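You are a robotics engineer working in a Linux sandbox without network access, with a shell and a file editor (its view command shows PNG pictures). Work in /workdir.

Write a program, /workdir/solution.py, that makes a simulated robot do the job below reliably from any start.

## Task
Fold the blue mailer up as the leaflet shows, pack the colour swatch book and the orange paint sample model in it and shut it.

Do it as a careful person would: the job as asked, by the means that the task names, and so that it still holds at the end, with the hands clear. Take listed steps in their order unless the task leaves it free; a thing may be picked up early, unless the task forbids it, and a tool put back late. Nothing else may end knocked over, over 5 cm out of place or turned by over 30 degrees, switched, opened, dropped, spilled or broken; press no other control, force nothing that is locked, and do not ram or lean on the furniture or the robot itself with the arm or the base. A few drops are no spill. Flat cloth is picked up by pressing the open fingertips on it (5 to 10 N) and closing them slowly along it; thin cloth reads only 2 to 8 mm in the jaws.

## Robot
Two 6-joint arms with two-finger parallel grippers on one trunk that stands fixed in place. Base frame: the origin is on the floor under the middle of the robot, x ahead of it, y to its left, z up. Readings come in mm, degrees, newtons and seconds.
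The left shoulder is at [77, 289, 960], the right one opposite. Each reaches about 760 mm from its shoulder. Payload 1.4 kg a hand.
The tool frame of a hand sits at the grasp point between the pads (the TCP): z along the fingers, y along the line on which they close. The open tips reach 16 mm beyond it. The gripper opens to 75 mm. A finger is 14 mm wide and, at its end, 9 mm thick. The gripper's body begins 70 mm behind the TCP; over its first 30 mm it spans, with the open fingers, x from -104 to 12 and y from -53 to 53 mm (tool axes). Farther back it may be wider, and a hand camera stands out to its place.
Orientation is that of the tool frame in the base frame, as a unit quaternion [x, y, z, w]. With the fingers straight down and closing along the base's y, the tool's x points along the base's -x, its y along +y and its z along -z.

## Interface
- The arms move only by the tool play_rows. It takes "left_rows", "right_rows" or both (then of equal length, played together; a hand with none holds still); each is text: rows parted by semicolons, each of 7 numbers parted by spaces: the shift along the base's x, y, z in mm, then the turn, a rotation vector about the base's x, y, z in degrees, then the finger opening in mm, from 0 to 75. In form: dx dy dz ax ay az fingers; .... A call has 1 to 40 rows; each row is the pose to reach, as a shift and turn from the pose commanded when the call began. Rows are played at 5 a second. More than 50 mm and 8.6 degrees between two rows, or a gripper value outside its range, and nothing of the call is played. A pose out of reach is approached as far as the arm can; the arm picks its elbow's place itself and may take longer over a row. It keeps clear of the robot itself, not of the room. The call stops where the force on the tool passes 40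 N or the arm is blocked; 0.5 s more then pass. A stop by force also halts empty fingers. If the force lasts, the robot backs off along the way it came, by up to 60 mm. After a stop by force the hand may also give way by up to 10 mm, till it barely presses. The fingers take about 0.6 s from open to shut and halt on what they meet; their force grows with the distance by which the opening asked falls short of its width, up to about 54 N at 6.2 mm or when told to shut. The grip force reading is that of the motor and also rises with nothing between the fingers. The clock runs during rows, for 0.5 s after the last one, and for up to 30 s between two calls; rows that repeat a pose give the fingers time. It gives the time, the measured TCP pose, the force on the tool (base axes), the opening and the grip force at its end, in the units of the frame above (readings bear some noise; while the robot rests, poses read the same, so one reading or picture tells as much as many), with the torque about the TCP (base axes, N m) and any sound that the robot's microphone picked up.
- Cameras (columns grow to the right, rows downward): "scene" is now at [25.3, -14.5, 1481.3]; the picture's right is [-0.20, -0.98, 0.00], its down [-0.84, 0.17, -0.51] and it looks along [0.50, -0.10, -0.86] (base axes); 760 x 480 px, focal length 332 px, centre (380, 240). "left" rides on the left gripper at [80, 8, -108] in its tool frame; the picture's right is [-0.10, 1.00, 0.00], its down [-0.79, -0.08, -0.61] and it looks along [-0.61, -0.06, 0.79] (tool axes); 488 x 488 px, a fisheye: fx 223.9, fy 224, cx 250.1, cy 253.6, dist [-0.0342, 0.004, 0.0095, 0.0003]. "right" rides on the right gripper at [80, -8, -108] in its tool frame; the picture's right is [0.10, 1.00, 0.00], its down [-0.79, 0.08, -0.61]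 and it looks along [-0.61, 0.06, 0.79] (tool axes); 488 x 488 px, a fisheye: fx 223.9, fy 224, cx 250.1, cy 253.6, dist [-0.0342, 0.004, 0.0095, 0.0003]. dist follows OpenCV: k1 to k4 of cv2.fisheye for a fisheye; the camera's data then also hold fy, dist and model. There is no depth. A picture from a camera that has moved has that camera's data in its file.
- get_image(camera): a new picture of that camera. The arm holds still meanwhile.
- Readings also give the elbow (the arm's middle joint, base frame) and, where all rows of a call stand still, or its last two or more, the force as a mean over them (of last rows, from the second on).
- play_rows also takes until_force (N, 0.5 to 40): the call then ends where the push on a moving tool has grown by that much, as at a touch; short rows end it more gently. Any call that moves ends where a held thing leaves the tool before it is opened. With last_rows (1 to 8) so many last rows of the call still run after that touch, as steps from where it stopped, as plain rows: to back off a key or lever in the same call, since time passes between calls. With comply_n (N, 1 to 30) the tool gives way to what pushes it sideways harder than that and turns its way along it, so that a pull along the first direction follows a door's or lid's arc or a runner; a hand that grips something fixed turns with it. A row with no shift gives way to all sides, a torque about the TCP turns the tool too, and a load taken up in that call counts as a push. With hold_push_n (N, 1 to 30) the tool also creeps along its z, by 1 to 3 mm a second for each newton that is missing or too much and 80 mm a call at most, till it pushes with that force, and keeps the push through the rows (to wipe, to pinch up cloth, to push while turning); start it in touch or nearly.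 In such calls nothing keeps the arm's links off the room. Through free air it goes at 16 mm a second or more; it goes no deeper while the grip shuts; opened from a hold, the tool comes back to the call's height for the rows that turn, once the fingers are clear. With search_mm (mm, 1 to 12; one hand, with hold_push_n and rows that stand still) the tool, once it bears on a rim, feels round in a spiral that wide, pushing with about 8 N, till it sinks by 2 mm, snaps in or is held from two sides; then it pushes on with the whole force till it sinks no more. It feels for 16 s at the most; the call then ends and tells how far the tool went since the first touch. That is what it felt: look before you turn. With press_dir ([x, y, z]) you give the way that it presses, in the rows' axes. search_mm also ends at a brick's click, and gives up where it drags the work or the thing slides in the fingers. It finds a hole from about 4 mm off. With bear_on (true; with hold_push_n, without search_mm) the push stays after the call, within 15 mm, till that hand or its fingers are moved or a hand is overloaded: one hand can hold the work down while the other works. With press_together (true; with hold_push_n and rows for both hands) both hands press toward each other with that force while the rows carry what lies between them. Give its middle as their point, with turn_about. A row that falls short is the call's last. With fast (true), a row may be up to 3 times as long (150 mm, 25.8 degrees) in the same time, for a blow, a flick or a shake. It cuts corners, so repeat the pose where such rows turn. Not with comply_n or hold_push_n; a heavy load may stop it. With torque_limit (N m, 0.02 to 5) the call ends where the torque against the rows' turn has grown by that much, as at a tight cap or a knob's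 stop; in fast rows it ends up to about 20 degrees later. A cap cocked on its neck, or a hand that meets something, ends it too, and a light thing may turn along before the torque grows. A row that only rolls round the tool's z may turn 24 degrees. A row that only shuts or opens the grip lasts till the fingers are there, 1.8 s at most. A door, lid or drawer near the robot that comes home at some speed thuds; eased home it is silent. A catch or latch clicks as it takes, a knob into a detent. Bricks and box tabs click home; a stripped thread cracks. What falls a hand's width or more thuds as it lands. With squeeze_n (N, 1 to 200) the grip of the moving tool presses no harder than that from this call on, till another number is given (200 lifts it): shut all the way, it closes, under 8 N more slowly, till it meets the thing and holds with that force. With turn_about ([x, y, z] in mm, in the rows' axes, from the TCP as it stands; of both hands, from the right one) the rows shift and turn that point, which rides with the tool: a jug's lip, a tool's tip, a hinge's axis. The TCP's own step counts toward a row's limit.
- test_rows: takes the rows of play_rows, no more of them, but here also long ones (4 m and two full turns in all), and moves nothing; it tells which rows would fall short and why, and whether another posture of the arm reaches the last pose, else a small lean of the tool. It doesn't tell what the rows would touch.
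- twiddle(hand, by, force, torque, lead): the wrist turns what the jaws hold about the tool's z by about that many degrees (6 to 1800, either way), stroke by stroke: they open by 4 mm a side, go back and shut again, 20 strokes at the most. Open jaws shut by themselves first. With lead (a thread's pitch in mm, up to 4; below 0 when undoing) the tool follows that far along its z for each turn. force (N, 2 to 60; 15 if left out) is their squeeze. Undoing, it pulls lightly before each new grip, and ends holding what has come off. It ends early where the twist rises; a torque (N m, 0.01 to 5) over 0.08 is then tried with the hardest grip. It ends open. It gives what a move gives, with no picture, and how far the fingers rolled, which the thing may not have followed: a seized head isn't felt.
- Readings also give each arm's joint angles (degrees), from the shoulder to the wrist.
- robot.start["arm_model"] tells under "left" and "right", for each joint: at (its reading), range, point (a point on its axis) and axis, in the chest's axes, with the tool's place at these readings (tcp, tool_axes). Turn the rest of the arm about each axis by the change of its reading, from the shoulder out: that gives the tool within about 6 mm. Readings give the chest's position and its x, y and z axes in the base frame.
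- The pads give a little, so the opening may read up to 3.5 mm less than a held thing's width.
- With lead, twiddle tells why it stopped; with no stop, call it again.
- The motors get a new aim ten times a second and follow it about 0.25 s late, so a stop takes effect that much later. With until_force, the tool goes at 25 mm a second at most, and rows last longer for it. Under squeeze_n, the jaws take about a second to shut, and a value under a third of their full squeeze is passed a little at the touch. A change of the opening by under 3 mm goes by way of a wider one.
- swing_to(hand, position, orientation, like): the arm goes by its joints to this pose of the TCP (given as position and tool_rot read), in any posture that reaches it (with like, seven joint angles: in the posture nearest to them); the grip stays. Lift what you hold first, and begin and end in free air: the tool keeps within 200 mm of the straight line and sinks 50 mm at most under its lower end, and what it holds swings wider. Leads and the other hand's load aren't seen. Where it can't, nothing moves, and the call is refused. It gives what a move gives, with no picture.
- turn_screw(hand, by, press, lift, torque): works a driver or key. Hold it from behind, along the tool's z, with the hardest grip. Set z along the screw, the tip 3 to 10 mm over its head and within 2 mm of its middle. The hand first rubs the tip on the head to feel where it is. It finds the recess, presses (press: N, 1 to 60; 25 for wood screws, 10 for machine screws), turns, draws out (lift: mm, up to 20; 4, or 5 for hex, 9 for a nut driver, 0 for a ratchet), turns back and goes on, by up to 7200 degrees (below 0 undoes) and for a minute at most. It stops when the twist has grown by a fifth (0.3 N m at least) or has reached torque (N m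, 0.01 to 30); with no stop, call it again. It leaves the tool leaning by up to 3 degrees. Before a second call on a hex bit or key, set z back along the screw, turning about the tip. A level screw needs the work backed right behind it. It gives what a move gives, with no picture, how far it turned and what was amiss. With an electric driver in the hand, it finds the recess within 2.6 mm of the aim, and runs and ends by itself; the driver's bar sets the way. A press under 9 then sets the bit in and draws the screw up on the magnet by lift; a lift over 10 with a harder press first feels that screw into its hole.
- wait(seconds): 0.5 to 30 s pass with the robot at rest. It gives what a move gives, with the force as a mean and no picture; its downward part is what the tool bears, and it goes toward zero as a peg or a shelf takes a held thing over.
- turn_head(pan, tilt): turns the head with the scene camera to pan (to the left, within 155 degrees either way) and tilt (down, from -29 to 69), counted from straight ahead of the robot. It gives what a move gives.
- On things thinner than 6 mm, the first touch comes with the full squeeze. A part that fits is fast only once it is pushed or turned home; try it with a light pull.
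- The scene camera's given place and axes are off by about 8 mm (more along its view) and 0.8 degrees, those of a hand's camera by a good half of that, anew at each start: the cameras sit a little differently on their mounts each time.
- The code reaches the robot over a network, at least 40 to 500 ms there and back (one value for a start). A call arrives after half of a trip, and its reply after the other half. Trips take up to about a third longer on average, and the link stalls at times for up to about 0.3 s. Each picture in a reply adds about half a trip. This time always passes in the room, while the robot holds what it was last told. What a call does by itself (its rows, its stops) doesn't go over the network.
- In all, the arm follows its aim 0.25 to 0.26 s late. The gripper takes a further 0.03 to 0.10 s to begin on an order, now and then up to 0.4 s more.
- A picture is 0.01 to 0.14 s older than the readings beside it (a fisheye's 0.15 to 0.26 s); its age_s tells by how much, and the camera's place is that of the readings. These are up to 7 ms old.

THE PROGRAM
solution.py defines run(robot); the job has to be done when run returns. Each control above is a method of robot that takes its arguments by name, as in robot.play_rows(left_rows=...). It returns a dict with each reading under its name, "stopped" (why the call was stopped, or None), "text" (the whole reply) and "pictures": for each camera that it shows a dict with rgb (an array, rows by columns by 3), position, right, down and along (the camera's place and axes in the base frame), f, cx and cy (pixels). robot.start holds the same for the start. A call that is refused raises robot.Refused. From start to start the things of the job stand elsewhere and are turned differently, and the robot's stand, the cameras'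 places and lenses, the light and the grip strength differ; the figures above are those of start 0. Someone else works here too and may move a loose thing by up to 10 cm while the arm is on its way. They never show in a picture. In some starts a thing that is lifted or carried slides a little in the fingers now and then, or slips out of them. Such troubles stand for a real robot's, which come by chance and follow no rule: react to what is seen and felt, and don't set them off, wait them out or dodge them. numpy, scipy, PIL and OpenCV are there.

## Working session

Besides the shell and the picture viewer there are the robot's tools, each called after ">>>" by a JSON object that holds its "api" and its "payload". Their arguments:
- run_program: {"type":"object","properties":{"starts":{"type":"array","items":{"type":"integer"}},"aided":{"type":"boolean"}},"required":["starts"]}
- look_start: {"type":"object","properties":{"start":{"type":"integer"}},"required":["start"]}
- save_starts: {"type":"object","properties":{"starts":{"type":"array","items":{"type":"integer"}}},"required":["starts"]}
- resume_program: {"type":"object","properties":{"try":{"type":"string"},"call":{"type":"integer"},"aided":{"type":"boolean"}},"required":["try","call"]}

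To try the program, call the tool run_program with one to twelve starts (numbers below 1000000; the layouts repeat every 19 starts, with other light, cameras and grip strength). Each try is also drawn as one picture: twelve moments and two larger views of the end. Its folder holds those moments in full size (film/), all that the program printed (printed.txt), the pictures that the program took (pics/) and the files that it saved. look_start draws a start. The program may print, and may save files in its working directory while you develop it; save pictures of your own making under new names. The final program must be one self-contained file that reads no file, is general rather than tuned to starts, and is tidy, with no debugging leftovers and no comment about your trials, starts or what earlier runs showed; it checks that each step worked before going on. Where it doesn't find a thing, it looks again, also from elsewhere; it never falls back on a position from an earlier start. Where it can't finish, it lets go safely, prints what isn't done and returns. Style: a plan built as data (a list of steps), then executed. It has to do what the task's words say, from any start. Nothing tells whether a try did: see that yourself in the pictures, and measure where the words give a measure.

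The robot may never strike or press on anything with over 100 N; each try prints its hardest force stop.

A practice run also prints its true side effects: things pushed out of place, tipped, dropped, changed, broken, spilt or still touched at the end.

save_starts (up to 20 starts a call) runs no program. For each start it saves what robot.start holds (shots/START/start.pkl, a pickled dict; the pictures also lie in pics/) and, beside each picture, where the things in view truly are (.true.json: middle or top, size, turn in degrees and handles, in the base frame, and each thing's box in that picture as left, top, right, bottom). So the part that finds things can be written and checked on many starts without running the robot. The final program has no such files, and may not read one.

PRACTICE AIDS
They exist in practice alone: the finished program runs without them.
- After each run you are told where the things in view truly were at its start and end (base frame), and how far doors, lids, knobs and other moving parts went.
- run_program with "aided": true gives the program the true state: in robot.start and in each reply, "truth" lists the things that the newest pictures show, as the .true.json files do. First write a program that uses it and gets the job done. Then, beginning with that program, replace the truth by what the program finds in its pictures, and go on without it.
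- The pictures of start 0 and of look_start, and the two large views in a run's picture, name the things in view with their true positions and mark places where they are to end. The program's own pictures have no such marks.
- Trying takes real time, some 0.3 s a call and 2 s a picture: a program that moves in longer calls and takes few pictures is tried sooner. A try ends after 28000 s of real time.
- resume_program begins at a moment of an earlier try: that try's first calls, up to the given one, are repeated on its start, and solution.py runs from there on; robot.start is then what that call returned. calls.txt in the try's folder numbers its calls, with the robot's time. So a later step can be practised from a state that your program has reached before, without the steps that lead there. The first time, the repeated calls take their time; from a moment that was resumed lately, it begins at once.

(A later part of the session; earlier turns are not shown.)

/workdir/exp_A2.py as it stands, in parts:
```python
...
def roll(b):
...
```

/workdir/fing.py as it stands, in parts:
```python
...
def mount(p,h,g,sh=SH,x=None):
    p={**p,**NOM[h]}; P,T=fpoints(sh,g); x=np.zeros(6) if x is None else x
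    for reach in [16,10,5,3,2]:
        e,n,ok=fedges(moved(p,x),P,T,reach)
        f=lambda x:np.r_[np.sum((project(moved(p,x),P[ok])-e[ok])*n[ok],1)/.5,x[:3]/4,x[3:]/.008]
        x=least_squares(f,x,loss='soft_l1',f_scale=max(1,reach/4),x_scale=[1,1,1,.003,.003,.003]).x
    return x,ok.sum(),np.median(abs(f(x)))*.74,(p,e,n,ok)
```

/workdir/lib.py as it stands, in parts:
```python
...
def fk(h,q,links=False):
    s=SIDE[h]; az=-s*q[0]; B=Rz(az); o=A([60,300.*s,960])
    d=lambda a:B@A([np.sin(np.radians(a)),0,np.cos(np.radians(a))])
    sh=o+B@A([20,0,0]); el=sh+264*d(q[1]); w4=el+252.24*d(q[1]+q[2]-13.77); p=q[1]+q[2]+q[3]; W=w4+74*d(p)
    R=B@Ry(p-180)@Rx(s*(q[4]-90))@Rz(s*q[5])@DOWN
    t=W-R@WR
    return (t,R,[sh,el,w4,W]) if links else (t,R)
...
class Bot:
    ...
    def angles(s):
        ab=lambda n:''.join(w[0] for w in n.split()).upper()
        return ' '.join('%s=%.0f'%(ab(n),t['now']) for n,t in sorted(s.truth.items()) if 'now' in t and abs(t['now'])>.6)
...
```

View /workdir/v/m.png

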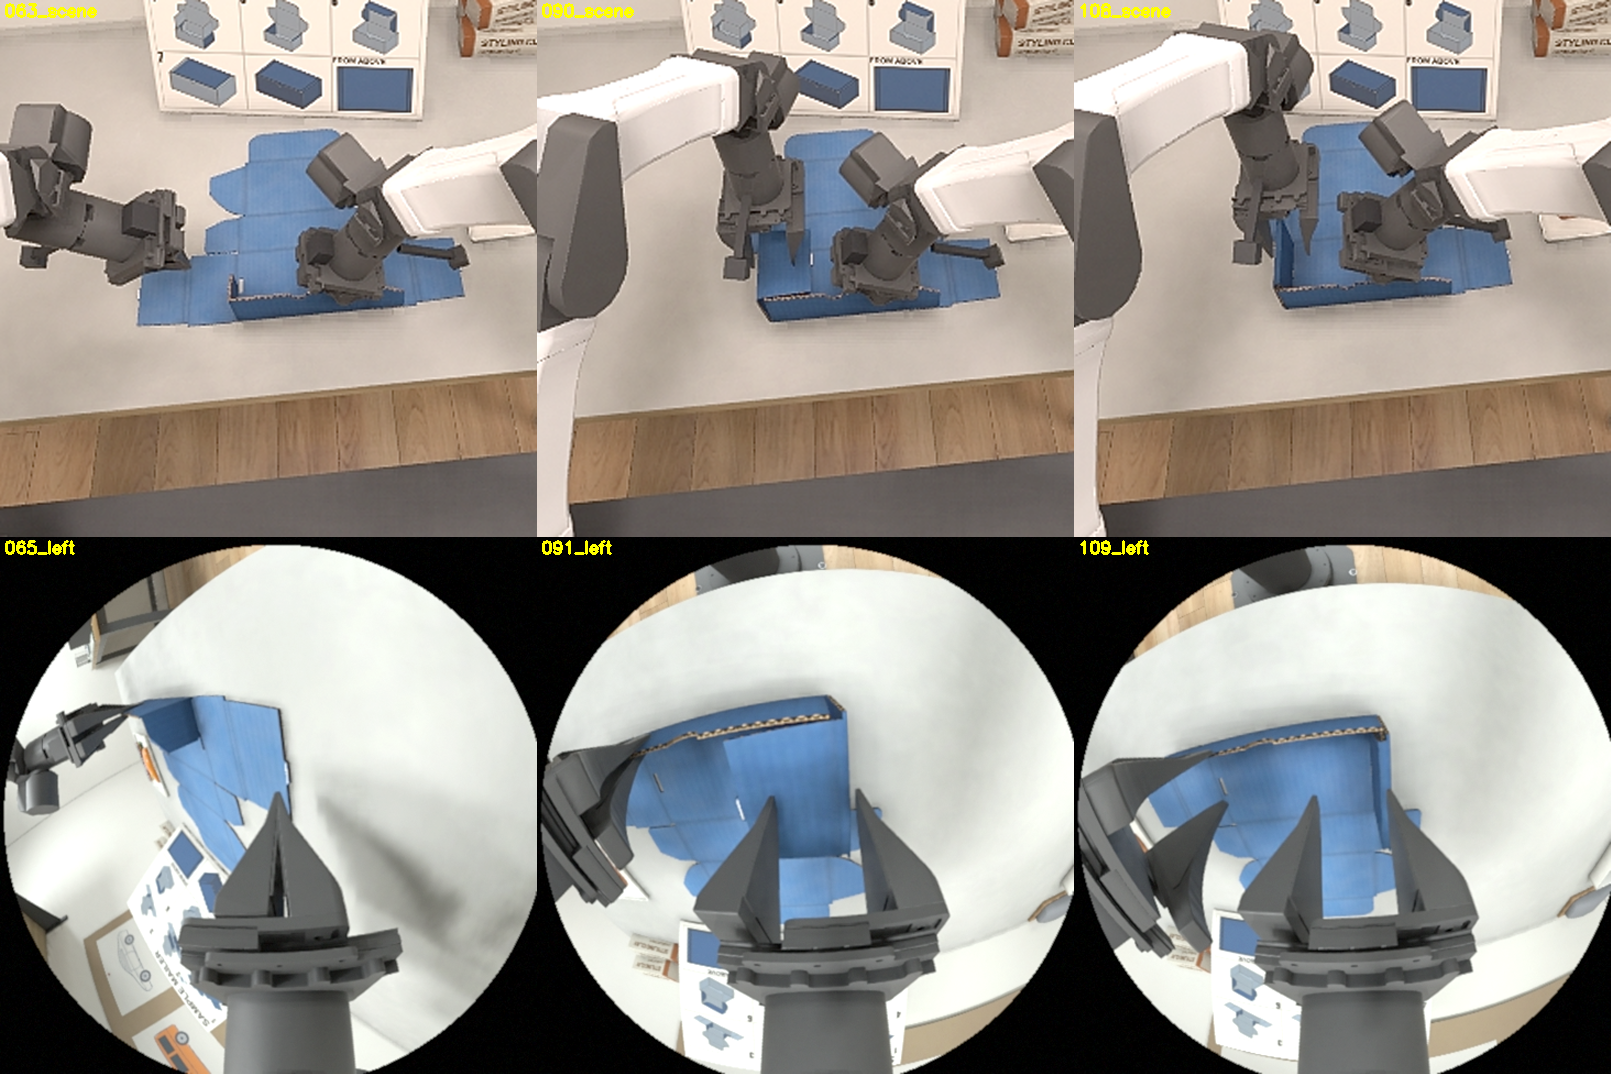

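```bash
cd /workdir; python3 - <<'E'
import pickle,glob,re
seen={}
for f in sorted(glob.glob('runs/0[12]*/log.pkl'))[-16:]:
    try: L=pickle.load(open(f,'rb'))
    except Exception as e: continue
    for n,k,r,c in L:
        for a,b in r.items():
            if a in('text','truth','pictures'): continue
            key=re.sub(r'\d+','#',a)
            if a=='stopped': key='stopped:'+re.sub(r'[\d.]+','#',str(b))[:70]
            if key not in seen: seen[key]=1; print(repr(a),'=',str(b)[:420]) if not key.startswith(('right','left_','chest')) or 'reach' in key else print(repr(a))
p=[r for n,k,r,c in L if r.get('pictures')][0]['pictures']
print({a:(b if a!='rgb' else 0) for a,b in list(p.values())[0].items()})
print([r for n,k,r,c in L if n=='get_image'][0].keys())
print(L[-1][2]['truth'][:3])
E
```

```text
'stopped' = None
't' = 1.8
'left_position'
'left_tool_rot'
'left_force'
'left_torque'
'left_opening'
'left_finger_force'
'left_joint angles'
'left_elbow'
'right_position'
'right_tool_rot'
'right_force'
'right_torque'
'right_opening'
'right_finger_force'
'right_joint angles'
'right_elbow'
"right joints allow a turn about the tool's z of"
'chest position'
'chest axes'
'head pan, tilt' = [-12.1, 59.2]
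"left joints allow a turn about the tool's z of" = [200.0, -50.0]
'taken' = 
'stopped' = stopped in row 4 (right hand): the arm was blocked (hand on something outside); the commanded pose is now the measured one
'stops so far' = 1
'stopped in row 4 (right hand)' = the arm was blocked (hand on something outside); the commanded pose is now the measured one
'left_mean force'
'right_mean force'
'left hand out of reach, approached as far as the arm can' = row 9 (row 9: the arm would meet the robot's body; short by 8.0 mm and 0.0 degrees)
'stopped' = stopped in row 10 (left hand): the held thing left the tool; the commanded pose is now the measured one
'stopped in row 10 (left hand)' = the held thing left the tool; the commanded pose is now the measured one
'stopped' = stopped in row 5 (left hand): the force on the tool passed its limit at 40 N (the readings are from after the stop); the commanded pose is now the measured one
'right hand out of reach, approached as far as the arm can' = row 11 (row 11: the arm would meet the robot's body; short by 10.0 mm and 3.0 degrees)
{'position': array([  24.2,  -12.9, 1479.9]), 'right': array([-0.1809, -0.9835,  0.    ]), 'down': array([-0.8551,  0.1573, -0.494 ]), 'along': array([ 0.4858, -0.0894, -0.8695]), 'f': 325.6, 'cx': 380.0, 'cy': 240.0, 'age_s': 0.045, 'rgb': 0}
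dict_keys(['stopped', 'text', 'taken', 'truth', 'pictures'])
[{'name': 'blue mailer', 'centre': [481.0, 114.0, 741.0], 'size': [176.0, 103.0, 3.0], 'yaw': -77.0, 'tilt': 0, 'foot_top_z': [740.0, 743.0]}, {'name': 'colour swatch book', 'centre': [475.0, -227.0, 752.0], 'size': [115.0, 36.0, 16.0], 'yaw': -91.0, 'tilt': 0, 'foot_top_z': [744.0, 760.0]}, {'name': 'blue mailer inside', 'top': [485.0, 115.0, 743.0], 'size': [132.0, 76.0], 'yaw': -77.0}]
```

```bash
mkdir -p /workdir/old && cd /workdir && cp solution.py old/exp_B1.py && cat > geo.py <<'E'
import itertools
from typing import NamedTuple

import cv2
import numpy as np
from scipy.ndimage import map_coordinates
from scipy.optimize import least_squares
from scipy.spatial.transform import Rotation

# ---------------------------------------------------------------- geometry (mm, degrees, newtons)

X, Y, Z = np.eye(3)
RAD = np.pi / 180


def vec(*values):
    return np.array(values, float)


def cos(degrees):
    return np.cos(degrees * RAD)


def sin(degrees):
    return np.sin(degrees * RAD)


def unit(v):
    return v / (np.linalg.norm(v, axis=-1, keepdims=True) + 1e-12)


def wrap(degrees):
    return (degrees + 180) % 360 - 180


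def spin(rotation_vector):
    """The matrix of a rotation vector given in degrees."""
    return Rotation.from_rotvec(np.asarray(rotation_vector) * RAD).as_matrix()


def rotvec(matrix):
    return Rotation.from_matrix(matrix).as_rotvec() / RAD


def frame(axes, origin):
    matrix = np.eye(4)
    matrix[:3, :3], matrix[:3, 3] = axes, origin
    return matrix


def into(matrix, points):
    """Points of a frame, in the coordinates of its parent."""
    return np.asarray(points, float) @ matrix[:3, :3].T + matrix[:3, 3]


def out_of(matrix, points):
    return (points - matrix[:3, 3]) @ matrix[:3, :3]


def steps(start, end, size):
    """Even steps from start (left out) to end."""
    return np.linspace(start, end, int(abs(end - start) / size) + 2)[1:]


def inside(points, polygon):
    a, b = polygon, np.roll(polygon, -1, 0)
    x, y = points[:, :1], points[:, 1:2]
    cut = a[:, 0] + (y - a[:, 1]) * (b[:, 0] - a[:, 0]) / (b[:, 1] - a[:, 1] + 1e-12)
    return (((a[:, 1] > y) != (b[:, 1] > y)) & (x < cut)).sum(1) % 2 == 1


def polygon_distance(points, polygon):
    """Distance of points in space from a polygon that lies in the plane z = 0."""
    edge, offset = np.roll(polygon, -1, 0) - polygon, points[:, None, :2] - polygon
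    share = np.clip((offset * edge).sum(-1) / (edge * edge).sum(-1), 0, 1)
    beside = np.linalg.norm(offset - share[..., None] * edge, axis=-1).min(1)
    return np.hypot(np.where(inside(points, polygon), 0, beside), points[:, 2])


# ---------------------------------------------------------------- the arms
# A hand's pose is the point between its fingertips and its tool axes.

LEFT, RIGHT = HANDS = 'left', 'right'
SIGN = {LEFT: 1, RIGHT: -1}
OTHER = {LEFT: RIGHT, RIGHT: LEFT}
TIP = 16
DOWN = np.diag([-1., 1, -1])
WRIST = vec(-44, 0, -182.3)
UPPER_ARM, FOREARM, WRIST_LINK, ELBOW_BEND = 264, 252.24, 74, 13.77
JOINT_RANGE = vec([-148, 173], [-88, 118], [2, 175], [-88, 88], [2, 178], [-118, 118])
JOINT_STIFFNESS = vec(80, 80, 80, 10, 10, 10) * 1000 * RAD  # N mm per degree
STAND_FRONT, STAND_TOP = 155, 880


def arm_root(hand):
    return vec(60, 300 * SIGN[hand], 960)


def arm_links(hand, q):
    """Shoulder, elbow, forearm's end and wrist of an arm with the joint angles q."""
    heading = -SIGN[hand] * q[..., 0]
    out = np.stack([cos(heading), sin(heading), 0 * heading], -1)
    points = [arm_root(hand) + 20 * out]
    for length, pitch in ((UPPER_ARM, q[..., 1]), (FOREARM, q[..., 1] + q[..., 2] - ELBOW_BEND),
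                          (WRIST_LINK, q[..., 1:4].sum(-1))):
        points.append(points[-1] + length * (sin(pitch)[..., None] * out + cos(pitch)[..., None] * Z))
    return points


def hand_pose(hand, q):
    s = SIGN[hand]
    axes = Rotation.from_euler('ZYX', [-s * q[0], q[1:4].sum() - 180, s * (q[4] - 90)], degrees=True).as_matrix()
    axes = axes @ spin(Z * s * q[5]) @ DOWN
    return arm_links(hand, q)[-1] - axes @ WRIST, axes


def solve_joints(hand, tip, axes):
    """Joint angles for poses, and the room (about in degrees) that they leave to the arm's limits."""
    s, wrist = SIGN[hand], tip + axes @ WRIST
    reach = wrist - arm_root(hand)
    heading = np.arctan2(reach[..., 1], reach[..., 0])
    c, n, m = np.cos(heading)[..., None], np.sin(heading)[..., None], axes @ DOWN
    ahead, across = c * m[..., 0, :] + n * m[..., 1, :], c * m[..., 1, :] - n * m[..., 0, :]
    pitch = np.arctan2(ahead[..., 2], m[..., 2, 2]) + np.pi
    r = np.hypot(reach[..., 0], reach[..., 1]) - 20 - WRIST_LINK * np.sin(pitch)
    z = reach[..., 2] - WRIST_LINK * np.cos(pitch)
    stretch = (r * r + z * z - UPPER_ARM ** 2 - FOREARM ** 2) / (2 * UPPER_ARM * FOREARM)
    bend = np.arccos(np.clip(stretch, -1, 1))
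    shoulder = np.arctan2(r, z) - np.arctan2(FOREARM * np.sin(bend), UPPER_ARM + FOREARM * np.cos(bend))
    elbow = bend + ELBOW_BEND * RAD
    q = np.stack([-s * heading, shoulder, elbow, pitch - shoulder - elbow,
                  np.pi / 2 - s * np.arcsin(np.clip(across[..., 2], -1, 1)),
                  s * np.arctan2(across[..., 0], across[..., 1])], -1) / RAD
    room = np.minimum(q - JOINT_RANGE[:, 0], JOINT_RANGE[:, 1] - q).min(-1)
    room = np.minimum(room, .7 * (q[..., 2] - 32) - 200 * np.maximum(stretch - 1, 0))
    for point, radius in ((wrist, 58), (arm_links(hand, q)[2], 58),
                          (tip + axes @ vec(80, 0, -136), 40), (tip + axes @ vec(-90, 0, -101), 55)):
        gap = np.hypot(np.maximum(point[..., 0] - STAND_FRONT, 0), np.maximum(point[..., 2] - STAND_TOP, 0))
        room = np.minimum(room, (gap - radius) / 2.5)
    return q, room


def jacobian(hand, q, offset):
    """Shift of a point of the tool, and its turn, for a degree of each joint."""
    tip, axes = hand_pose(hand, q)
    moved = [hand_pose(hand, q + step) for step in .01 * np.eye(6)]
    return 100 * np.array([np.r_[t + a @ offset - tip - axes @ offset, rotvec(a @ axes.T)] for t, a in moved]).T


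def lattice(spans, pitch):
    return vec(*itertools.product(*[np.linspace(a, b, int(np.ceil(abs(b - a) / pitch)) + 1) for a, b in spans]))


def finger_points(gap, pitch=4):
    """Points of both fingers, in the tool's axes from between the tips."""
    slices = []
    for side, back in itertools.product((1, -1), np.arange(0, 86, pitch)):
        thickness = np.interp(back, [0, 27, 58, 86], [2.5, 7.3, 20, 16])
        width = np.interp(back, [0, 56, 86], [6.6, 45, 60])
        slices.append(lattice([(-width, 6.9), (side * gap / 2, side * (gap / 2 + thickness)), (-back, -back)], pitch))
    return np.concatenate(slices)


def hand_points(gap):
    """A coarse hull of the fingers, the gripper's body, the wrist and the camera."""
    parts = [[(-104, 12), (-53, 53), (-86, -116)], [(-80, -8), (-36, 36), (-140, -220)],
             [(30, 104), (-22, 22), (-116, -150)]]
    return np.concatenate([finger_points(gap, 14)] + [lattice(part, 28) for part in parts])


def tool_axes(along, closing):
    along = unit(along)
    closing = unit(closing - along * (along @ closing))
    return np.c_[np.cross(closing, along), closing, along]


def leaning(toward, tilt, closing=None):
    """Fingers down, the hand leaning toward an azimuth; closing is the azimuth of its y axis when upright."""
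    closing = toward if closing is None else closing
    return spin(tilt * vec(-sin(toward), cos(toward), 0)) @ spin(Z * (closing - 90)) @ DOWN


class Way(NamedTuple):
    """A pose of a hand, as a rule in the mailer's frame."""
    at: np.ndarray
    axes: np.ndarray
    gap: float = 0    # the opening of the fingers
    press: float = 0  # the force with which it bears down
    pad: int = 0      # 0: `at` lies between the fingertips; +1 or -1: at the tip on that side of the tool's y

    def but(self, shift=(0, 0, 0), back=0, **changes):
        return self._replace(at=self.at + shift - back * self.axes[:, 2], **changes)

    @property
    def tip(self):
        return self.at - self.axes[:, 1] * self.pad * self.gap / 2

    def on(self, side):
        """The pose, worked out for the mailer's left side, for either side."""
        flip = vec(SIGN[side], 1, 1)
        return self._replace(at=self.at * flip, axes=self.axes * flip[:, None] * vec(1, SIGN[side], 1),
                             pad=self.pad * SIGN[side])


# ---------------------------------------------------------------- the mailer
# Its frame lies in the middle of the base: x to the right, y toward the lid, z up from the card's middle plane.

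CARD = 2.5


class Panel(NamedTuple):
    parent: str
    crease: np.ndarray   # a point of the crease, in the flat blank
    outward: np.ndarray  # the direction from the crease into the panel
    outline: np.ndarray


def mailer_panels():
    def both(*half):
        return np.r_[vec(*half), vec(*half)[::-1] * (-1, 1)]

    panels = {
        'base': Panel('', 0 * X, 0 * X, both((88.3, -51.5), (88.3, 51.5))),
        'front': Panel('base', -51.5 * Y, -Y, both((.1, -102), (7, -105), (10, -112.3), (85, -112.3), (85, -51.5))),
        'back': Panel('base', 51.5 * Y, Y, both((85, 51.5), (85, 112.4))),
        'lid': Panel('back', 112.4 * Y, Y, both((77, 112.4), (77, 212))),
        'flap': Panel('lid', 212 * Y, Y, both((72, 212), (72, 252), (67, 264), (55, 269)))}
    ear = vec((85, 54), (127, 54), (131, 58), (131, 96), (105, 109), (85, 112))
    for side in HANDS:
        for name, parent, crease, outline in (
                ('front ear', 'front', 85, ear * (1, -1)),
                ('back ear', 'back', 85, ear),
                ('outer', 'base', 88.3, vec((88.3, -52), (149.4, -52), (149.4, 52), (88.3, 52))),
                ('top', side + ' outer', 149.4, vec((149.4, -49), (156.3, -48.5), (156.3, 48.5), (149.4, 49))),
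                ('inner', side + ' top', 156.3, vec((156.3, -48.5), (213.5, -45.5), (213.5, -11), (216.5, -9),
                                                    (216.5, 9), (213.5, 11), (213.5, 45.5), (156.3, 48.5))),
                ('wing', 'lid', 77, vec((77, 113.5), (85, 114.5), (97, 120), (113, 135), (128, 160), (128, 189),
                                        (77, 208)))):
            s = -SIGN[side]
            panels[f'{side} {name}'] = Panel(parent, s * crease * X, s * X, outline * (s, 1))
    return panels


PANELS = mailer_panels()
CREASES = list(PANELS)[1:]


def panel_frames(angles):
    """For each panel, the frame that takes the flat blank to where that panel stands."""
    frames = {'base': np.eye(4)}
    for name in CREASES:
        panel = PANELS[name]
        axes = spin(np.cross(panel.outward, Z) * angles.get(name, 0))
        frames[name] = frames[panel.parent] @ frame(axes, panel.crease - axes @ panel.crease)
    return frames


def card_distance(points, frames):
    return min(polygon_distance(out_of(matrix, points), PANELS[name].outline).min() for name, matrix in frames.items())


def touching(frames, name, point, axes):
    """The pose in which shut fingers just touch the outer face of a panel, their tip at a point of the blank."""
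    matrix = frames[name]
    tip = into(matrix, vec(*point, 0))
    fingers = out_of(matrix, SHUT_FINGERS @ axes.T + tip)
    depth = fingers[inside(fingers, PANELS[name].outline), 2].max(initial=2)
    return Way(tip - matrix[:3, 2] * (depth + CARD / 2), axes)


SHUT_FINGERS = finger_points(0)


class Hinge:
    """Poses of a hand that points at a crease, with its fingers closing across the card."""

    def __init__(self, name, along, slant=0, flip=1, angles=None):
        panel = PANELS[name]
        parent = panel_frames(angles or {})[panel.parent]
        line = np.abs(np.cross(panel.outward, Z))
        self.name, self.slant, self.flip = name, slant, flip
        self.origin = into(parent, panel.crease + along * line)
        self.out, self.up, self.line = (parent[:3, :3] @ v for v in (panel.outward, Z, line))
        self.width = np.sort((panel.outline - panel.crease[:2]) @ panel.outward[:2])[-4 if 'inner' in name else -1]
        self.corner = 6.7 * abs(sin(slant))  # how far the corner of a slanted fingertip leads its middle

    def way(self, out, up, angle, gap, press=0, pad=0):
        """pad +1 places the finger on the side of the panel's inner face, -1 the other one."""
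        radial, normal = cos(angle) * self.out + sin(angle) * self.up, cos(angle) * self.up - sin(angle) * self.out
        axes = tool_axes(-cos(self.slant) * radial - sin(self.slant) * self.line, self.flip * normal)
        return Way(self.origin + out * self.out + up * self.up, axes, gap, press, self.flip * pad)

    def grip(self, angle, radius, gap=0, press=0):
        return self.way(radius * cos(angle), radius * sin(angle), angle, gap, press)
E
python3 - <<'E'
from geo import *
import lib
rng=np.random.default_rng(0)
for h in HANDS:
    q=vec(20,40,100,30,70,40); t,a=hand_pose(h,q); t0,a0=lib.fk(h,q); print(t-t0-16*a0[:,2],abs(a-a0).max(),solve_joints(h,t,a))
print([ (n,Hinge(n,0).width) for n in ('front','flap','left wing','left inner','left front ear')],len(hand_points(40)),len(SHUT_FINGERS))
E
```

```text
[0. 0. 0.] 1.1102230246251565e-16 (array([ 20.,  40., 100.,  30.,  70.,  40.]), np.float64(47.600000000000016))
[ 0. -0.  0.] 1.1102230246251565e-16 (array([ 20.,  40., 100.,  30.,  70.,  40.]), np.float64(47.600000000000016))
[('front', np.float64(60.8)), ('flap', np.float64(57.0)), ('left wing', np.float64(51.0)), ('left inner', np.float64(57.19999999999999)), ('left front ear', np.float64(46.0))] 348 2562
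```

```bash
cd /workdir && cat > eye.py <<'E'
from geo import *

# ---------------------------------------------------------------- pictures


class View:
    """A picture with its lens. A camera is a frame with x to the right, y down and z along the view."""

    def __init__(self, name, picture):
        self.name = name
        self.given = frame(np.c_[picture['right'], picture['down'], picture['along']], picture['position'])
        self.focal, self.centre = vec(picture['f'], picture.get('fy', picture['f'])), vec(picture['cx'], picture['cy'])
        self.dist = picture.get('dist')
        rgb = picture['rgb'].astype(np.float32)
        light = rgb.sum(2)
        table = (light > np.percentile(light, 70)) & (abs(rgb[..., 2] - rgb[..., 0]) < .1 * light)
        self.rgb = rgb / np.median(rgb[table] if table.sum() > 1000 else rgb[light > np.percentile(light, 70)], 0)
        self.light, self.blue = self.rgb.mean(2), self.rgb[..., 2] - self.rgb[..., 0]

    def project(self, camera, points):
        local = out_of(camera, points)
        if self.dist is None:
            return self.centre + self.focal * local[..., :2] / np.maximum(local[..., 2:], 1)
        radius = np.hypot(local[..., 0], local[..., 1]) + 1e-9
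        angle = np.arctan2(radius, local[..., 2])
        return self.centre + self.focal * local[..., :2] * (angle * self.stretch(angle) / radius)[..., None]

    def stretch(self, angle):
        return np.polyval([*self.dist[::-1], 1], angle ** 2)

    def rays(self, camera, pixels):
        flat = (pixels - self.centre) / self.focal
        if self.dist is None:
            return unit(np.c_[flat, np.ones(len(flat))]) @ camera[:3, :3].T
        angle = bent = np.linalg.norm(flat, axis=1)
        for _ in range(8):
            angle = bent / self.stretch(np.minimum(angle, 1.4))
        return np.c_[unit(flat) * np.sin(angle)[:, None], np.cos(angle)] @ camera[:3, :3].T

    def on_plane(self, camera, pixels, height):
        rays = self.rays(camera, pixels)
        return camera[:3, 3] + rays * ((height - camera[2, 3]) / np.minimum(rays[:, 2], -1e-3))[:, None]

    def holds(self, pixels, border=4):
        return ((pixels > border) & (pixels < vec(*self.light.shape[::-1]) - 1 - border)).all(-1)


def sample(image, pixels):
    return map_coordinates(image, [pixels[..., 1], pixels[..., 0]], order=1)


def nudged(camera, change):
    return camera @ frame(spin(change[3:]), change[:3])


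def peak_offset(before, peak, after):
    return np.clip(.5 * (before - after) / np.minimum(before - 2 * peak + after, -1e-6), -.5, .5)


def find_mount(view, nominal, gap):
    """Where a hand's camera truly sits on its gripper, from the outline of the fingers in its picture."""
    points, directions = [], []
    for side in (1, -1):
        corners = vec((-44.9, 0, -56), (-6.6, 0, 0), (6.9, 0, 0), (6.9, 2.52, 0), (6.9, 7.28, -27.2), (6.9, 20.2, -58.3))
        corners = (corners + gap / 2 * Y) * (1, side, 1)
        for a, b, count in zip(corners, corners[1:], (14, 3, 1, 10, 12)):
            points += [a + (b - a) * share for share in (np.arange(count) + .7) / (count + .4)]
            directions += [side * unit(b - a)] * count
    points, directions, change = np.array(points), np.array(directions), np.zeros(6)
    for reach in (16, 10, 5, 3, 2):
        pixels = view.project(nudged(nominal, change), points)
        along = view.project(nudged(nominal, change), points + .3 * directions) - pixels
        normal = unit(np.c_[along[:, 1], -along[:, 0]])
        offsets = np.arange(-reach - 2, reach + 2.01, .5)
        light = sample(view.light, pixels[:, None] + offsets[:, None] * normal[:, None]) + .04
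        dark = np.median(sample(view.light, pixels - 3 * normal)) + .04
        rise = light[:, 6:-2] + light[:, 5:-3] - light[:, 3:-5] - light[:, 2:-6]
        rise *= (light[:, :-8] < 1.7 * dark) & (light[:, 8:] > 1.35 * light[:, :-8])
        rows, best = np.arange(len(points)), rise[:, 1:-1].argmax(1) + 1
        found = rise[rows, best] > .4 * dark
        shift = offsets[4:-4][best] + .5 * peak_offset(*(rise[rows, best + k] for k in (-1, 0, 1)))
        edge = pixels + normal * shift[:, None]

        def misfit(x):
            return np.r_[2 * ((view.project(nudged(nominal, x), points) - edge) * normal).sum(1)[found],
                         x[:3] / 4, x[3:] / .46]

        change = least_squares(misfit, change, loss='soft_l1', f_scale=max(1, reach / 4)).x
    return change, (abs(misfit(change)[:-6]) < 1.5).sum() / len(points)


# ---------------------------------------------------------------- the mailer's edges in a picture

def rim_table():
    """Points along the outlines: panel, place, outward normal and the panel across a crease (or -1)."""
    rows = []
    for index, panel in enumerate(PANELS.values()):
        a, b = panel.outline, np.roll(panel.outline, -1, 0)
        sense = np.sign(np.sum(a[:, 0] * b[:, 1] - a[:, 1] * b[:, 0]))
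        for start, edge in zip(a, b - a):
            length = np.linalg.norm(edge)
            normal = sense * vec(edge[1], -edge[0]) / length
            for run in np.linspace(3, length - 3, int(length / 4)) if length > 8 else ():
                point = start + edge * run / length
                across = [k for k, other in enumerate(PANELS.values())
                          if k != index and inside((point + normal)[None], other.outline)[0]]
                rows.append([index, *point, *normal, (across + [-1])[0]])
    return np.array(rows)


def carried_by(name):
    return [] if name == 'base' else carried_by(PANELS[name].parent) + [name]


RIM = rim_table()
MOVES_WITH = np.array([[crease in carried_by(name) for crease in CREASES] for name in PANELS])


def ray_hits(origin, rays, frames):
    """The distance along each ray to each panel."""
    hits = []
    for matrix, panel in zip(frames, PANELS.values()):
        start, local = out_of(matrix, origin), rays @ matrix[:3, :3]
        run = -start[2] / np.where(abs(local[:, 2]) < 1e-9, 1e-9, local[:, 2])
        hits.append(np.where((run > 0) & inside(start[:2] + local[:, :2] * run[:, None], panel.outline), run, np.inf))
    return np.array(hits)


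class Edges(NamedTuple):
    panel: np.ndarray
    point: np.ndarray
    outward: np.ndarray
    along: np.ndarray
    plain: np.ndarray  # whether something other than blue card lies beyond the edge


def visible_edges(camera, frames):
    panel, across, eye = RIM[:, 0].astype(int), RIM[:, 5].astype(int), camera[:3, 3]
    matrix = frames[panel]
    normal, outward = matrix[:, :3, 2], np.einsum('nij,nj->ni', matrix[:, :3, :2], RIM[:, 3:5])
    point = np.einsum('nij,nj->ni', matrix[:, :3, :2], RIM[:, 1:3]) + matrix[:, :3, 3]
    sight = unit(eye - point)
    facing = (sight * normal).sum(1)
    point = point + CARD / 2 * normal * np.sign(facing)[:, None]
    bent = (frames[across][:, :3, 2] * normal).sum(1) < .9
    shown = np.flatnonzero((abs(facing) > .12) & ((across < 0) | bent) & (sight @ camera[:3, 2] < -.3))

    def behind(targets):
        hits = ray_hits(eye, unit(targets - eye), frames)
        hits[panel[shown], np.arange(len(shown))] = np.inf
        return hits.min(0) - np.linalg.norm(point[shown] - eye, axis=1)

    shown = shown[behind(point[shown] - 2 * outward[shown]) > -3]
    depth = behind(point[shown] + 3 * outward[shown] / np.maximum(abs(facing[shown]), .4)[:, None])
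    cut = (across[shown] < 0) & ((sight * outward).sum(1)[shown] > .25)
    keep = depth > np.where(across[shown] < 0, 8, -6)
    plain, shown = (np.isinf(depth) | cut)[keep], shown[keep]
    return Edges(panel[shown], point[shown], outward[shown], np.cross(normal, outward)[shown], plain)


def trace_edges(view, camera, edges, reach):
    """Looks across each edge: its normal in the picture, how far off it is, whether it's found or at least in view."""
    pixels = view.project(camera, edges.point)
    along = unit(view.project(camera, edges.point + .5 * edges.along) - pixels)
    normal = np.c_[along[:, 1], -along[:, 0]]
    normal *= np.sign((normal * (view.project(camera, edges.point + .5 * edges.outward) - pixels)).sum(1))[:, None]
    offsets = np.arange(-reach - 3, reach + 3.01, .5)
    grid = pixels[:, None, None] + offsets[:, None, None] * normal[:, None, None] + \
        vec(-2, 0, 2)[:, None] * along[:, None, None]
    blue, light = sample(view.blue, grid).mean(2), sample(view.light, grid).mean(2)
    card = blue > .3 * (light + .05)
    dark = (blue < .2 * (light + .05)) & (light < .33)
    fall = (blue[:, 4:-8] + blue[:, 5:-7] - blue[:, 7:-5] - blue[:, 8:-4]) / 2
    fall /= np.maximum(blue[:, 2:-10], blue[:, 10:-2]) + .04
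    fall = np.where(edges.plain[:, None], fall * ~dark[:, 12:], 2.5 * abs(fall) * (card[:, 12:] & card[:, 8:-4]))
    fall *= card[:, :-12] & card[:, 2:-10]
    offsets, rows, last = offsets[6:-6], np.arange(len(pixels)), fall.shape[1] - 2
    best = np.clip((np.minimum(fall, .6) + .1 * fall - .15 * abs(offsets) / reach).argmax(1), 1, last)
    for _ in range(3):
        best = np.clip(best - 1 + np.argmax([fall[rows, best + k] for k in (-1, 0, 1)], 0), 1, last)
    before, peak, after = (fall[rows, best + k] for k in (-1, 0, 1))
    middle = dark.shape[1] // 2
    in_view = view.holds(pixels) & ~dark[:, middle - 6:middle + 7].any(1)
    found = (peak > .22) & (peak >= before) & (peak >= after)
    return normal, offsets[best] + .5 * peak_offset(before, peak, after), found, in_view


# ---------------------------------------------------------------- what is believed

class Belief:
    """A Kalman filter over the mailer's place and creases and the errors of the scene camera and the arms."""
    PLACE, HEIGHT, SCENE = [0, 1, 3], 2, np.arange(21, 27)
    CREASE = {name: 4 + k for k, name in enumerate(CREASES)}
    JOINTS = {LEFT: np.arange(27, 33), RIGHT: np.arange(33, 39)}
    POSTURE = {LEFT: np.arange(39, 45), RIGHT: np.arange(45, 51)}  # the part that holds near one posture only
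    POSTURE_SPREAD = vec(.15, .15, .15, .35, .35, .35)

    def __init__(self, table_height):
        self.mean, self.cov, self.mount, self.nominal = np.zeros(51), np.eye(51), {}, {}
        self.assume(self.HEIGHT, table_height + CARD / 2, 1)
        self.assume(self.SCENE, 0, vec(6, 6, 10, .8, .8, .8))
        for hand in HANDS:
            self.assume(self.JOINTS[hand], 0, vec(1, 1.5, 1.5, 2.5, 2.5, 2.5))
            self.assume(self.POSTURE[hand], 0, self.POSTURE_SPREAD)

    def assume(self, index, value, spread):
        self.mean[index] = value
        self.cov[index, :] = 0
        self.cov[:, index] = 0
        self.cov[index, index] = np.square(spread)

    def doubt(self, index, spread):
        self.cov[index, index] += np.square(spread)

    def observe(self, rows, misses, spread):
        gain = self.cov @ rows.T @ np.linalg.inv(rows @ self.cov @ rows.T + spread ** 2 * np.eye(len(rows)))
        self.mean, self.cov = self.mean + gain @ misses, self.cov - gain @ rows @ self.cov

    @property
    def place(self):
        return self.mean[self.PLACE]

    @property
    def pose(self):
        return frame(spin(Z * self.mean[3]), self.mean[:3])

    @property
    def angles(self):
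        return dict(zip(CREASES, self.mean[4:21]))

    def frames(self):
        return {name: self.pose @ matrix for name, matrix in panel_frames(self.angles).items()}

    def offsets(self, hand):
        return self.mean[self.JOINTS[hand]] + self.mean[self.POSTURE[hand]]

    def camera(self, view):
        """The true frame of a picture's camera, and its shift and turn for a change of each belief."""
        motion = np.zeros((6, len(self.mean)))
        if view.name not in HANDS:
            camera = nudged(view.given, self.mean[self.SCENE])
            motion[:, self.SCENE] = np.kron(np.eye(2), camera[:3, :3])
            return camera, motion
        hand, read = view.name, view.given @ np.linalg.inv(self.nominal[view.name])
        q = solve_joints(hand, read[:3, 3], read[:3, :3])[0] + self.offsets(hand)
        motion[:, self.JOINTS[hand]] = motion[:, self.POSTURE[hand]] = jacobian(hand, q, self.mount[hand][:3, 3])
        tip, axes = hand_pose(hand, q)
        return frame(axes, tip) @ self.mount[hand], motion

    def measure(self, view, reach):
        """The visible edges, how they shift in the picture with each belief, and what the picture shows of them."""
        (camera, motion), frames = self.camera(view), self.frames()
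        edges = visible_edges(camera, np.array(list(frames.values())))
        normal, miss, found, in_view = trace_edges(view, camera, edges, reach)
        pixels = view.project(camera, edges.point)
        slope = np.stack([((view.project(camera, edges.point + .1 * v) - pixels) * normal).sum(1) * 10
                          for v in np.eye(3)], 1)
        rows = -np.c_[slope, np.cross(edges.point - camera[:3, 3], slope) * RAD] @ motion
        rows[:, :3], rows[:, 3] = slope, np.cross(edges.point - self.mean[:3], slope)[:, 2] * RAD
        for k, name in enumerate(CREASES):
            axis = frames[name][:3, :3] @ np.cross(PANELS[name].outward, Z)
            lever = edges.point - into(frames[name], PANELS[name].crease)
            rows[:, 4 + k] = np.cross(lever, slope) @ axis * RAD * MOVES_WITH[edges.panel, k]
        return edges, rows, miss, found, in_view

    def fit(self, view, reaches=(24, 16, 10, 6, 4, 3, 2.5)):
        """Takes in a picture. Gives the share of the plain edges in view that lie where they are now believed to."""
        if view.name in HANDS:
            self.assume(self.POSTURE[view.name], 0, self.POSTURE_SPREAD)
        prior, information = self.mean.copy(), np.linalg.inv(self.cov)
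        for reach in reaches:
            edges, rows, miss, found, in_view = self.measure(view, reach if view.name in HANDS else .6 * reach + .5)
            change = np.zeros(len(prior))
            for scale in reach / vec(1, 2, 3, 4, 4):
                weight = found * np.where(edges.plain, 1, .4) / (1 + ((miss - rows @ change) / scale) ** 2)
                weight /= max(1.5, reach / 2) ** 2
                total = information + rows.T * weight @ rows
                change = np.linalg.solve(total, rows.T * weight @ miss + information @ (prior - self.mean))
            self.mean = self.mean + change
        self.cov = np.linalg.inv(total)
        telling = in_view & edges.plain
        return (found & telling & (abs(miss) < 1.5)).sum() / max(telling.sum(), 20)
E
cat > act.py <<'E'
from eye import *

# ---------------------------------------------------------------- moving the robot

TABLE = 740
ROW_SHIFT, ROW_TURN = 44, 8.2


class Trouble(Exception):
    """A step went otherwise than it should."""


class Aim(NamedTuple):
    """A commanded pose in the base frame."""
    tip: np.ndarray
    axes: np.ndarray
    gap: float

    @property
    def tcp(self):
        return self.tip - TIP * self.axes[:, 2]


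def between(start, ends, shift, turn):
    """Rows that lead through the aims in steps of at most so many millimetres and degrees."""
    rows = []
    for end in ends:
        swing = rotvec(end.axes @ start.axes.T)
        count = int(max(np.linalg.norm(end.tip - start.tip) / shift, np.linalg.norm(swing) / turn)) + 1
        rows += [Aim(start.tip + share * (end.tip - start.tip), spin(share * swing) @ start.axes,
                     start.gap + share * (end.gap - start.gap)) for share in np.arange(1, count + 1) / count]
        start = end
    return rows


class Rig:
    """The robot, moved by poses in the mailer's frame."""

    def __init__(self, robot):
        self.robot, self.reading, self.belief = robot, robot.start, Belief(TABLE)
        self.aims = {hand: self.read(hand) for hand in HANDS}
        self.holder = None  # the hand that the mailer goes with, and the mailer's frame in that hand's
        self.mount_fits = {hand: [] for hand in HANDS}
        for hand in HANDS:
            view, aim = View(hand, robot.start['pictures'][hand]), self.aims[hand]
            self.belief.nominal[hand] = self.belief.mount[hand] = np.linalg.inv(frame(aim.axes, aim.tip)) @ view.given

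    def call(self, control, **arguments):
        try:
            reply = getattr(self.robot, control)(**arguments)
        except self.robot.Refused as refusal:
            raise Trouble(f'{control} was refused: {refusal}') from refusal
        if 'left_position' in reply:
            self.reading = reply
        return reply

    def wait(self, seconds):
        self.call('wait', seconds=seconds)

    def read(self, hand):
        axes = Rotation.from_quat(self.reading[hand + '_tool_rot']).as_matrix()
        return Aim(self.reading[hand + '_position'] + TIP * axes[:, 2], axes, min(max(self.opening(hand), 0), 75))

    def opening(self, hand):
        return self.reading[hand + '_opening']

    def joints(self, hand, aim=None):
        return solve_joints(hand, *(aim or self.read(hand))[:2])[0]

    def true_frame(self, hand):
        tip, axes = hand_pose(hand, self.joints(hand) + self.belief.offsets(hand))
        return frame(axes, tip)

    def where(self, hand):
        """The pose that a hand has, in the mailer's frame."""
        local = np.linalg.inv(self.belief.pose) @ self.true_frame(hand)
        return Way(local[:3, 3], local[:3, :3], self.aims[hand].gap)

    def view(self, camera):
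        view = View(camera, self.call('get_image', camera=camera)['pictures'][camera])
        if camera in HANDS and len(self.mount_fits[camera]) < 3 and not (self.holder and self.holder[0] == camera):
            change, share = find_mount(view, self.belief.nominal[camera], max(self.opening(camera), 0))
            if share > .7:
                self.mount_fits[camera].append(change)
                self.belief.mount[camera] = nudged(self.belief.nominal[camera], np.mean(self.mount_fits[camera], 0))
        return view

    def command(self, hand, way, pose=None):
        """The joint angles to command for a pose, given that the joints read wrong and give under a load."""
        pose = self.belief.pose if pose is None else pose
        q, room = solve_joints(hand, into(pose, way.tip), pose[:3, :3] @ way.axes)
        if room < -4:
            raise Trouble(f'a pose is out of the {hand} arm\'s reach')
        if way.press:
            q = q - way.press * jacobian(hand, q, Y * way.pad * way.gap / 2)[2] / JOINT_STIFFNESS
        return q - self.belief.offsets(hand)

    def aim(self, hand, way, pose=None):
        return Aim(*hand_pose(hand, self.command(hand, way, pose)), way.gap)

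    def play(self, hand, aims, shift=36, turn=ROW_TURN):
        rows = between(self.aims[hand], aims, shift, turn)
        while rows:
            start, batch = self.aims[hand], rows[:40]
            text = ';'.join(' '.join(f'{v:.2f}' for v in (*(row.tcp - start.tcp), *rotvec(row.axes @ start.axes.T),
                                                          np.clip(row.gap, 0, 75))) for row in batch)
            reply = self.call('play_rows', **{hand + '_rows': text})
            cut = reply['stopped'] or next((f'{key}: {reply[key]}' for key in reply if 'out of reach' in key), None)
            self.aims[hand], rows = batch[-1], rows[40:]
            if cut:
                done = min(int(cut.split('row ')[1].split()[0]), len(batch)) - 1
                self.aims[hand] = self.read(hand)._replace(gap=batch[done].gap)
                if 'left the tool' not in cut:
                    raise Trouble(cut)
                rows = between(self.aims[hand], batch[done:] + rows, ROW_SHIFT, ROW_TURN)

    def go(self, hand, *ways, **pace):
        self.play(hand, [self.aim(hand, way) for way in ways], **pace)

    def ease(self, hand, *ways, keep=.85):
        """Goes pose by pose, each time making up for what the soft joints gave way at the last one."""
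        for way in ways:
            self.track()
            lag = keep * (self.joints(hand, self.aims[hand]) - self.joints(hand))
            lag *= min(1, 9 / max(abs(lag).max(), 1e-6))
            self.play(hand, [Aim(*hand_pose(hand, self.command(hand, way) + lag), way.gap)], shift=14, turn=6)

    def relax(self, hand):
        """Takes the strain out of an arm where it stands."""
        self.play(hand, [self.read(hand)._replace(gap=self.aims[hand].gap)] * 2)

    def take_hold(self, hand, way):
        """From now on the mailer lies as this pose of the hand says."""
        self.holder = hand, np.linalg.inv(frame(way.axes, way.tip)), way

    def track(self):
        if self.holder:
            hand, inverse, way = self.holder
            pose = self.true_frame(hand) @ inverse
            yaw = np.arctan2(pose[1, 0] - pose[0, 1], pose[0, 0] + pose[1, 1]) / RAD
            middle = self.true_frame(hand)[:3, 3] - spin(Z * yaw) @ way.tip
            self.belief.mean[Belief.PLACE] = *middle[:2], yaw

    def clearance(self, hand, path, gap, frames):
        """The least room between a hand on a path of joint angles and the card, the table and the other hand."""
        hull, other = hand_points(gap), self.true_frame(OTHER[hand])
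        poses = [hand_pose(hand, q + self.belief.offsets(hand)) for q in path]
        points = np.concatenate([hull @ axes.T + tip for tip, axes in poses])
        others = into(other, vec((0, 0, 0), (-30, 0, -60), (-44, 0, -120), (-44, 0, -180), (70, 0, -130)))
        return min(card_distance(points, frames), points[:, 2].min() - TABLE - 25,
                   np.linalg.norm(points[:, None] - others, axis=2).min() - 70)

    def travel(self, hand, way, pose=None):
        """Goes through free air by the joints, rising on the way as far as it takes to clear the mailer."""
        start, end, frames = self.joints(hand, self.aims[hand]), self.command(hand, way, pose), self.belief.frames()
        gap, count, routes = max(way.gap, self.aims[hand].gap), int(abs(end - start).max() / 9) + 2, []
        enough = min(20, self.clearance(hand, [start, end], gap, frames) - 4)
        for rise, inward in itertools.product((0, 50, 110, 180, 250), (0, 60, 140)):
            def raised(q, share):
                tip, axes = hand_pose(hand, q)
                return solve_joints(hand, tip + share * (rise * Z + inward * unit((arm_root(hand) - tip) * (1, 1, 0))), axes)

            shares = np.linspace(0, 1, int(np.hypot(rise, inward) / 35) + 2)[1:-1]
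            path, room = zip(*[raised(start, share) for share in shares],
                             *[raised(start + share * (end - start), 1) for share in np.linspace(0, 1, count + 1)],
                             *[raised(end, share) for share in shares[::-1]])
            if min(room) > min(2, room[0] - 1 if rise + inward == 0 else 2) - 4:
                routes.append((self.clearance(hand, path, gap, frames), path))
                if routes[-1][0] > enough:
                    break
        if not routes:
            raise Trouble(f'the {hand} arm has no way there')
        path = [*max(routes, key=lambda route: route[0])[1], end]
        gaps = np.linspace(self.aims[hand].gap, way.gap, len(path))
        self.play(hand, [Aim(*hand_pose(hand, q), g) for q, g in zip(path, gaps)], shift=ROW_SHIFT)

    def park(self, hand):
        tip = vec(270, 400 * SIGN[hand], 930)
        self.travel(hand, Way(tip, spin(Z * 25 * SIGN[hand]) @ DOWN, self.aims[hand].gap), np.eye(4))

    def touch_down(self, hand, way):
        """Sets both fingertips on the card, and learns from that how high they truly are."""
        self.go(hand, way.but(10 * Z), *[way.but(press=7)] * 3, shift=9)
        q, rows, misses = self.joints(hand) + self.belief.offsets(hand), np.zeros((2, len(self.belief.mean))), []
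        tip, axes = hand_pose(hand, q)
        for row, pad in zip(rows, (1, -1)):
            offset = Y * pad * way.gap / 2
            row[Belief.JOINTS[hand]] = row[Belief.POSTURE[hand]] = jacobian(hand, q, offset)[2]
            row[Belief.HEIGHT] = -1
            misses.append(into(self.belief.pose, way.tip + way.axes @ offset)[2] - (tip + axes @ offset)[2])
        self.belief.observe(rows, np.clip(misses, -5, 5), .6)
        return misses
E
```

```text
(no output)
```

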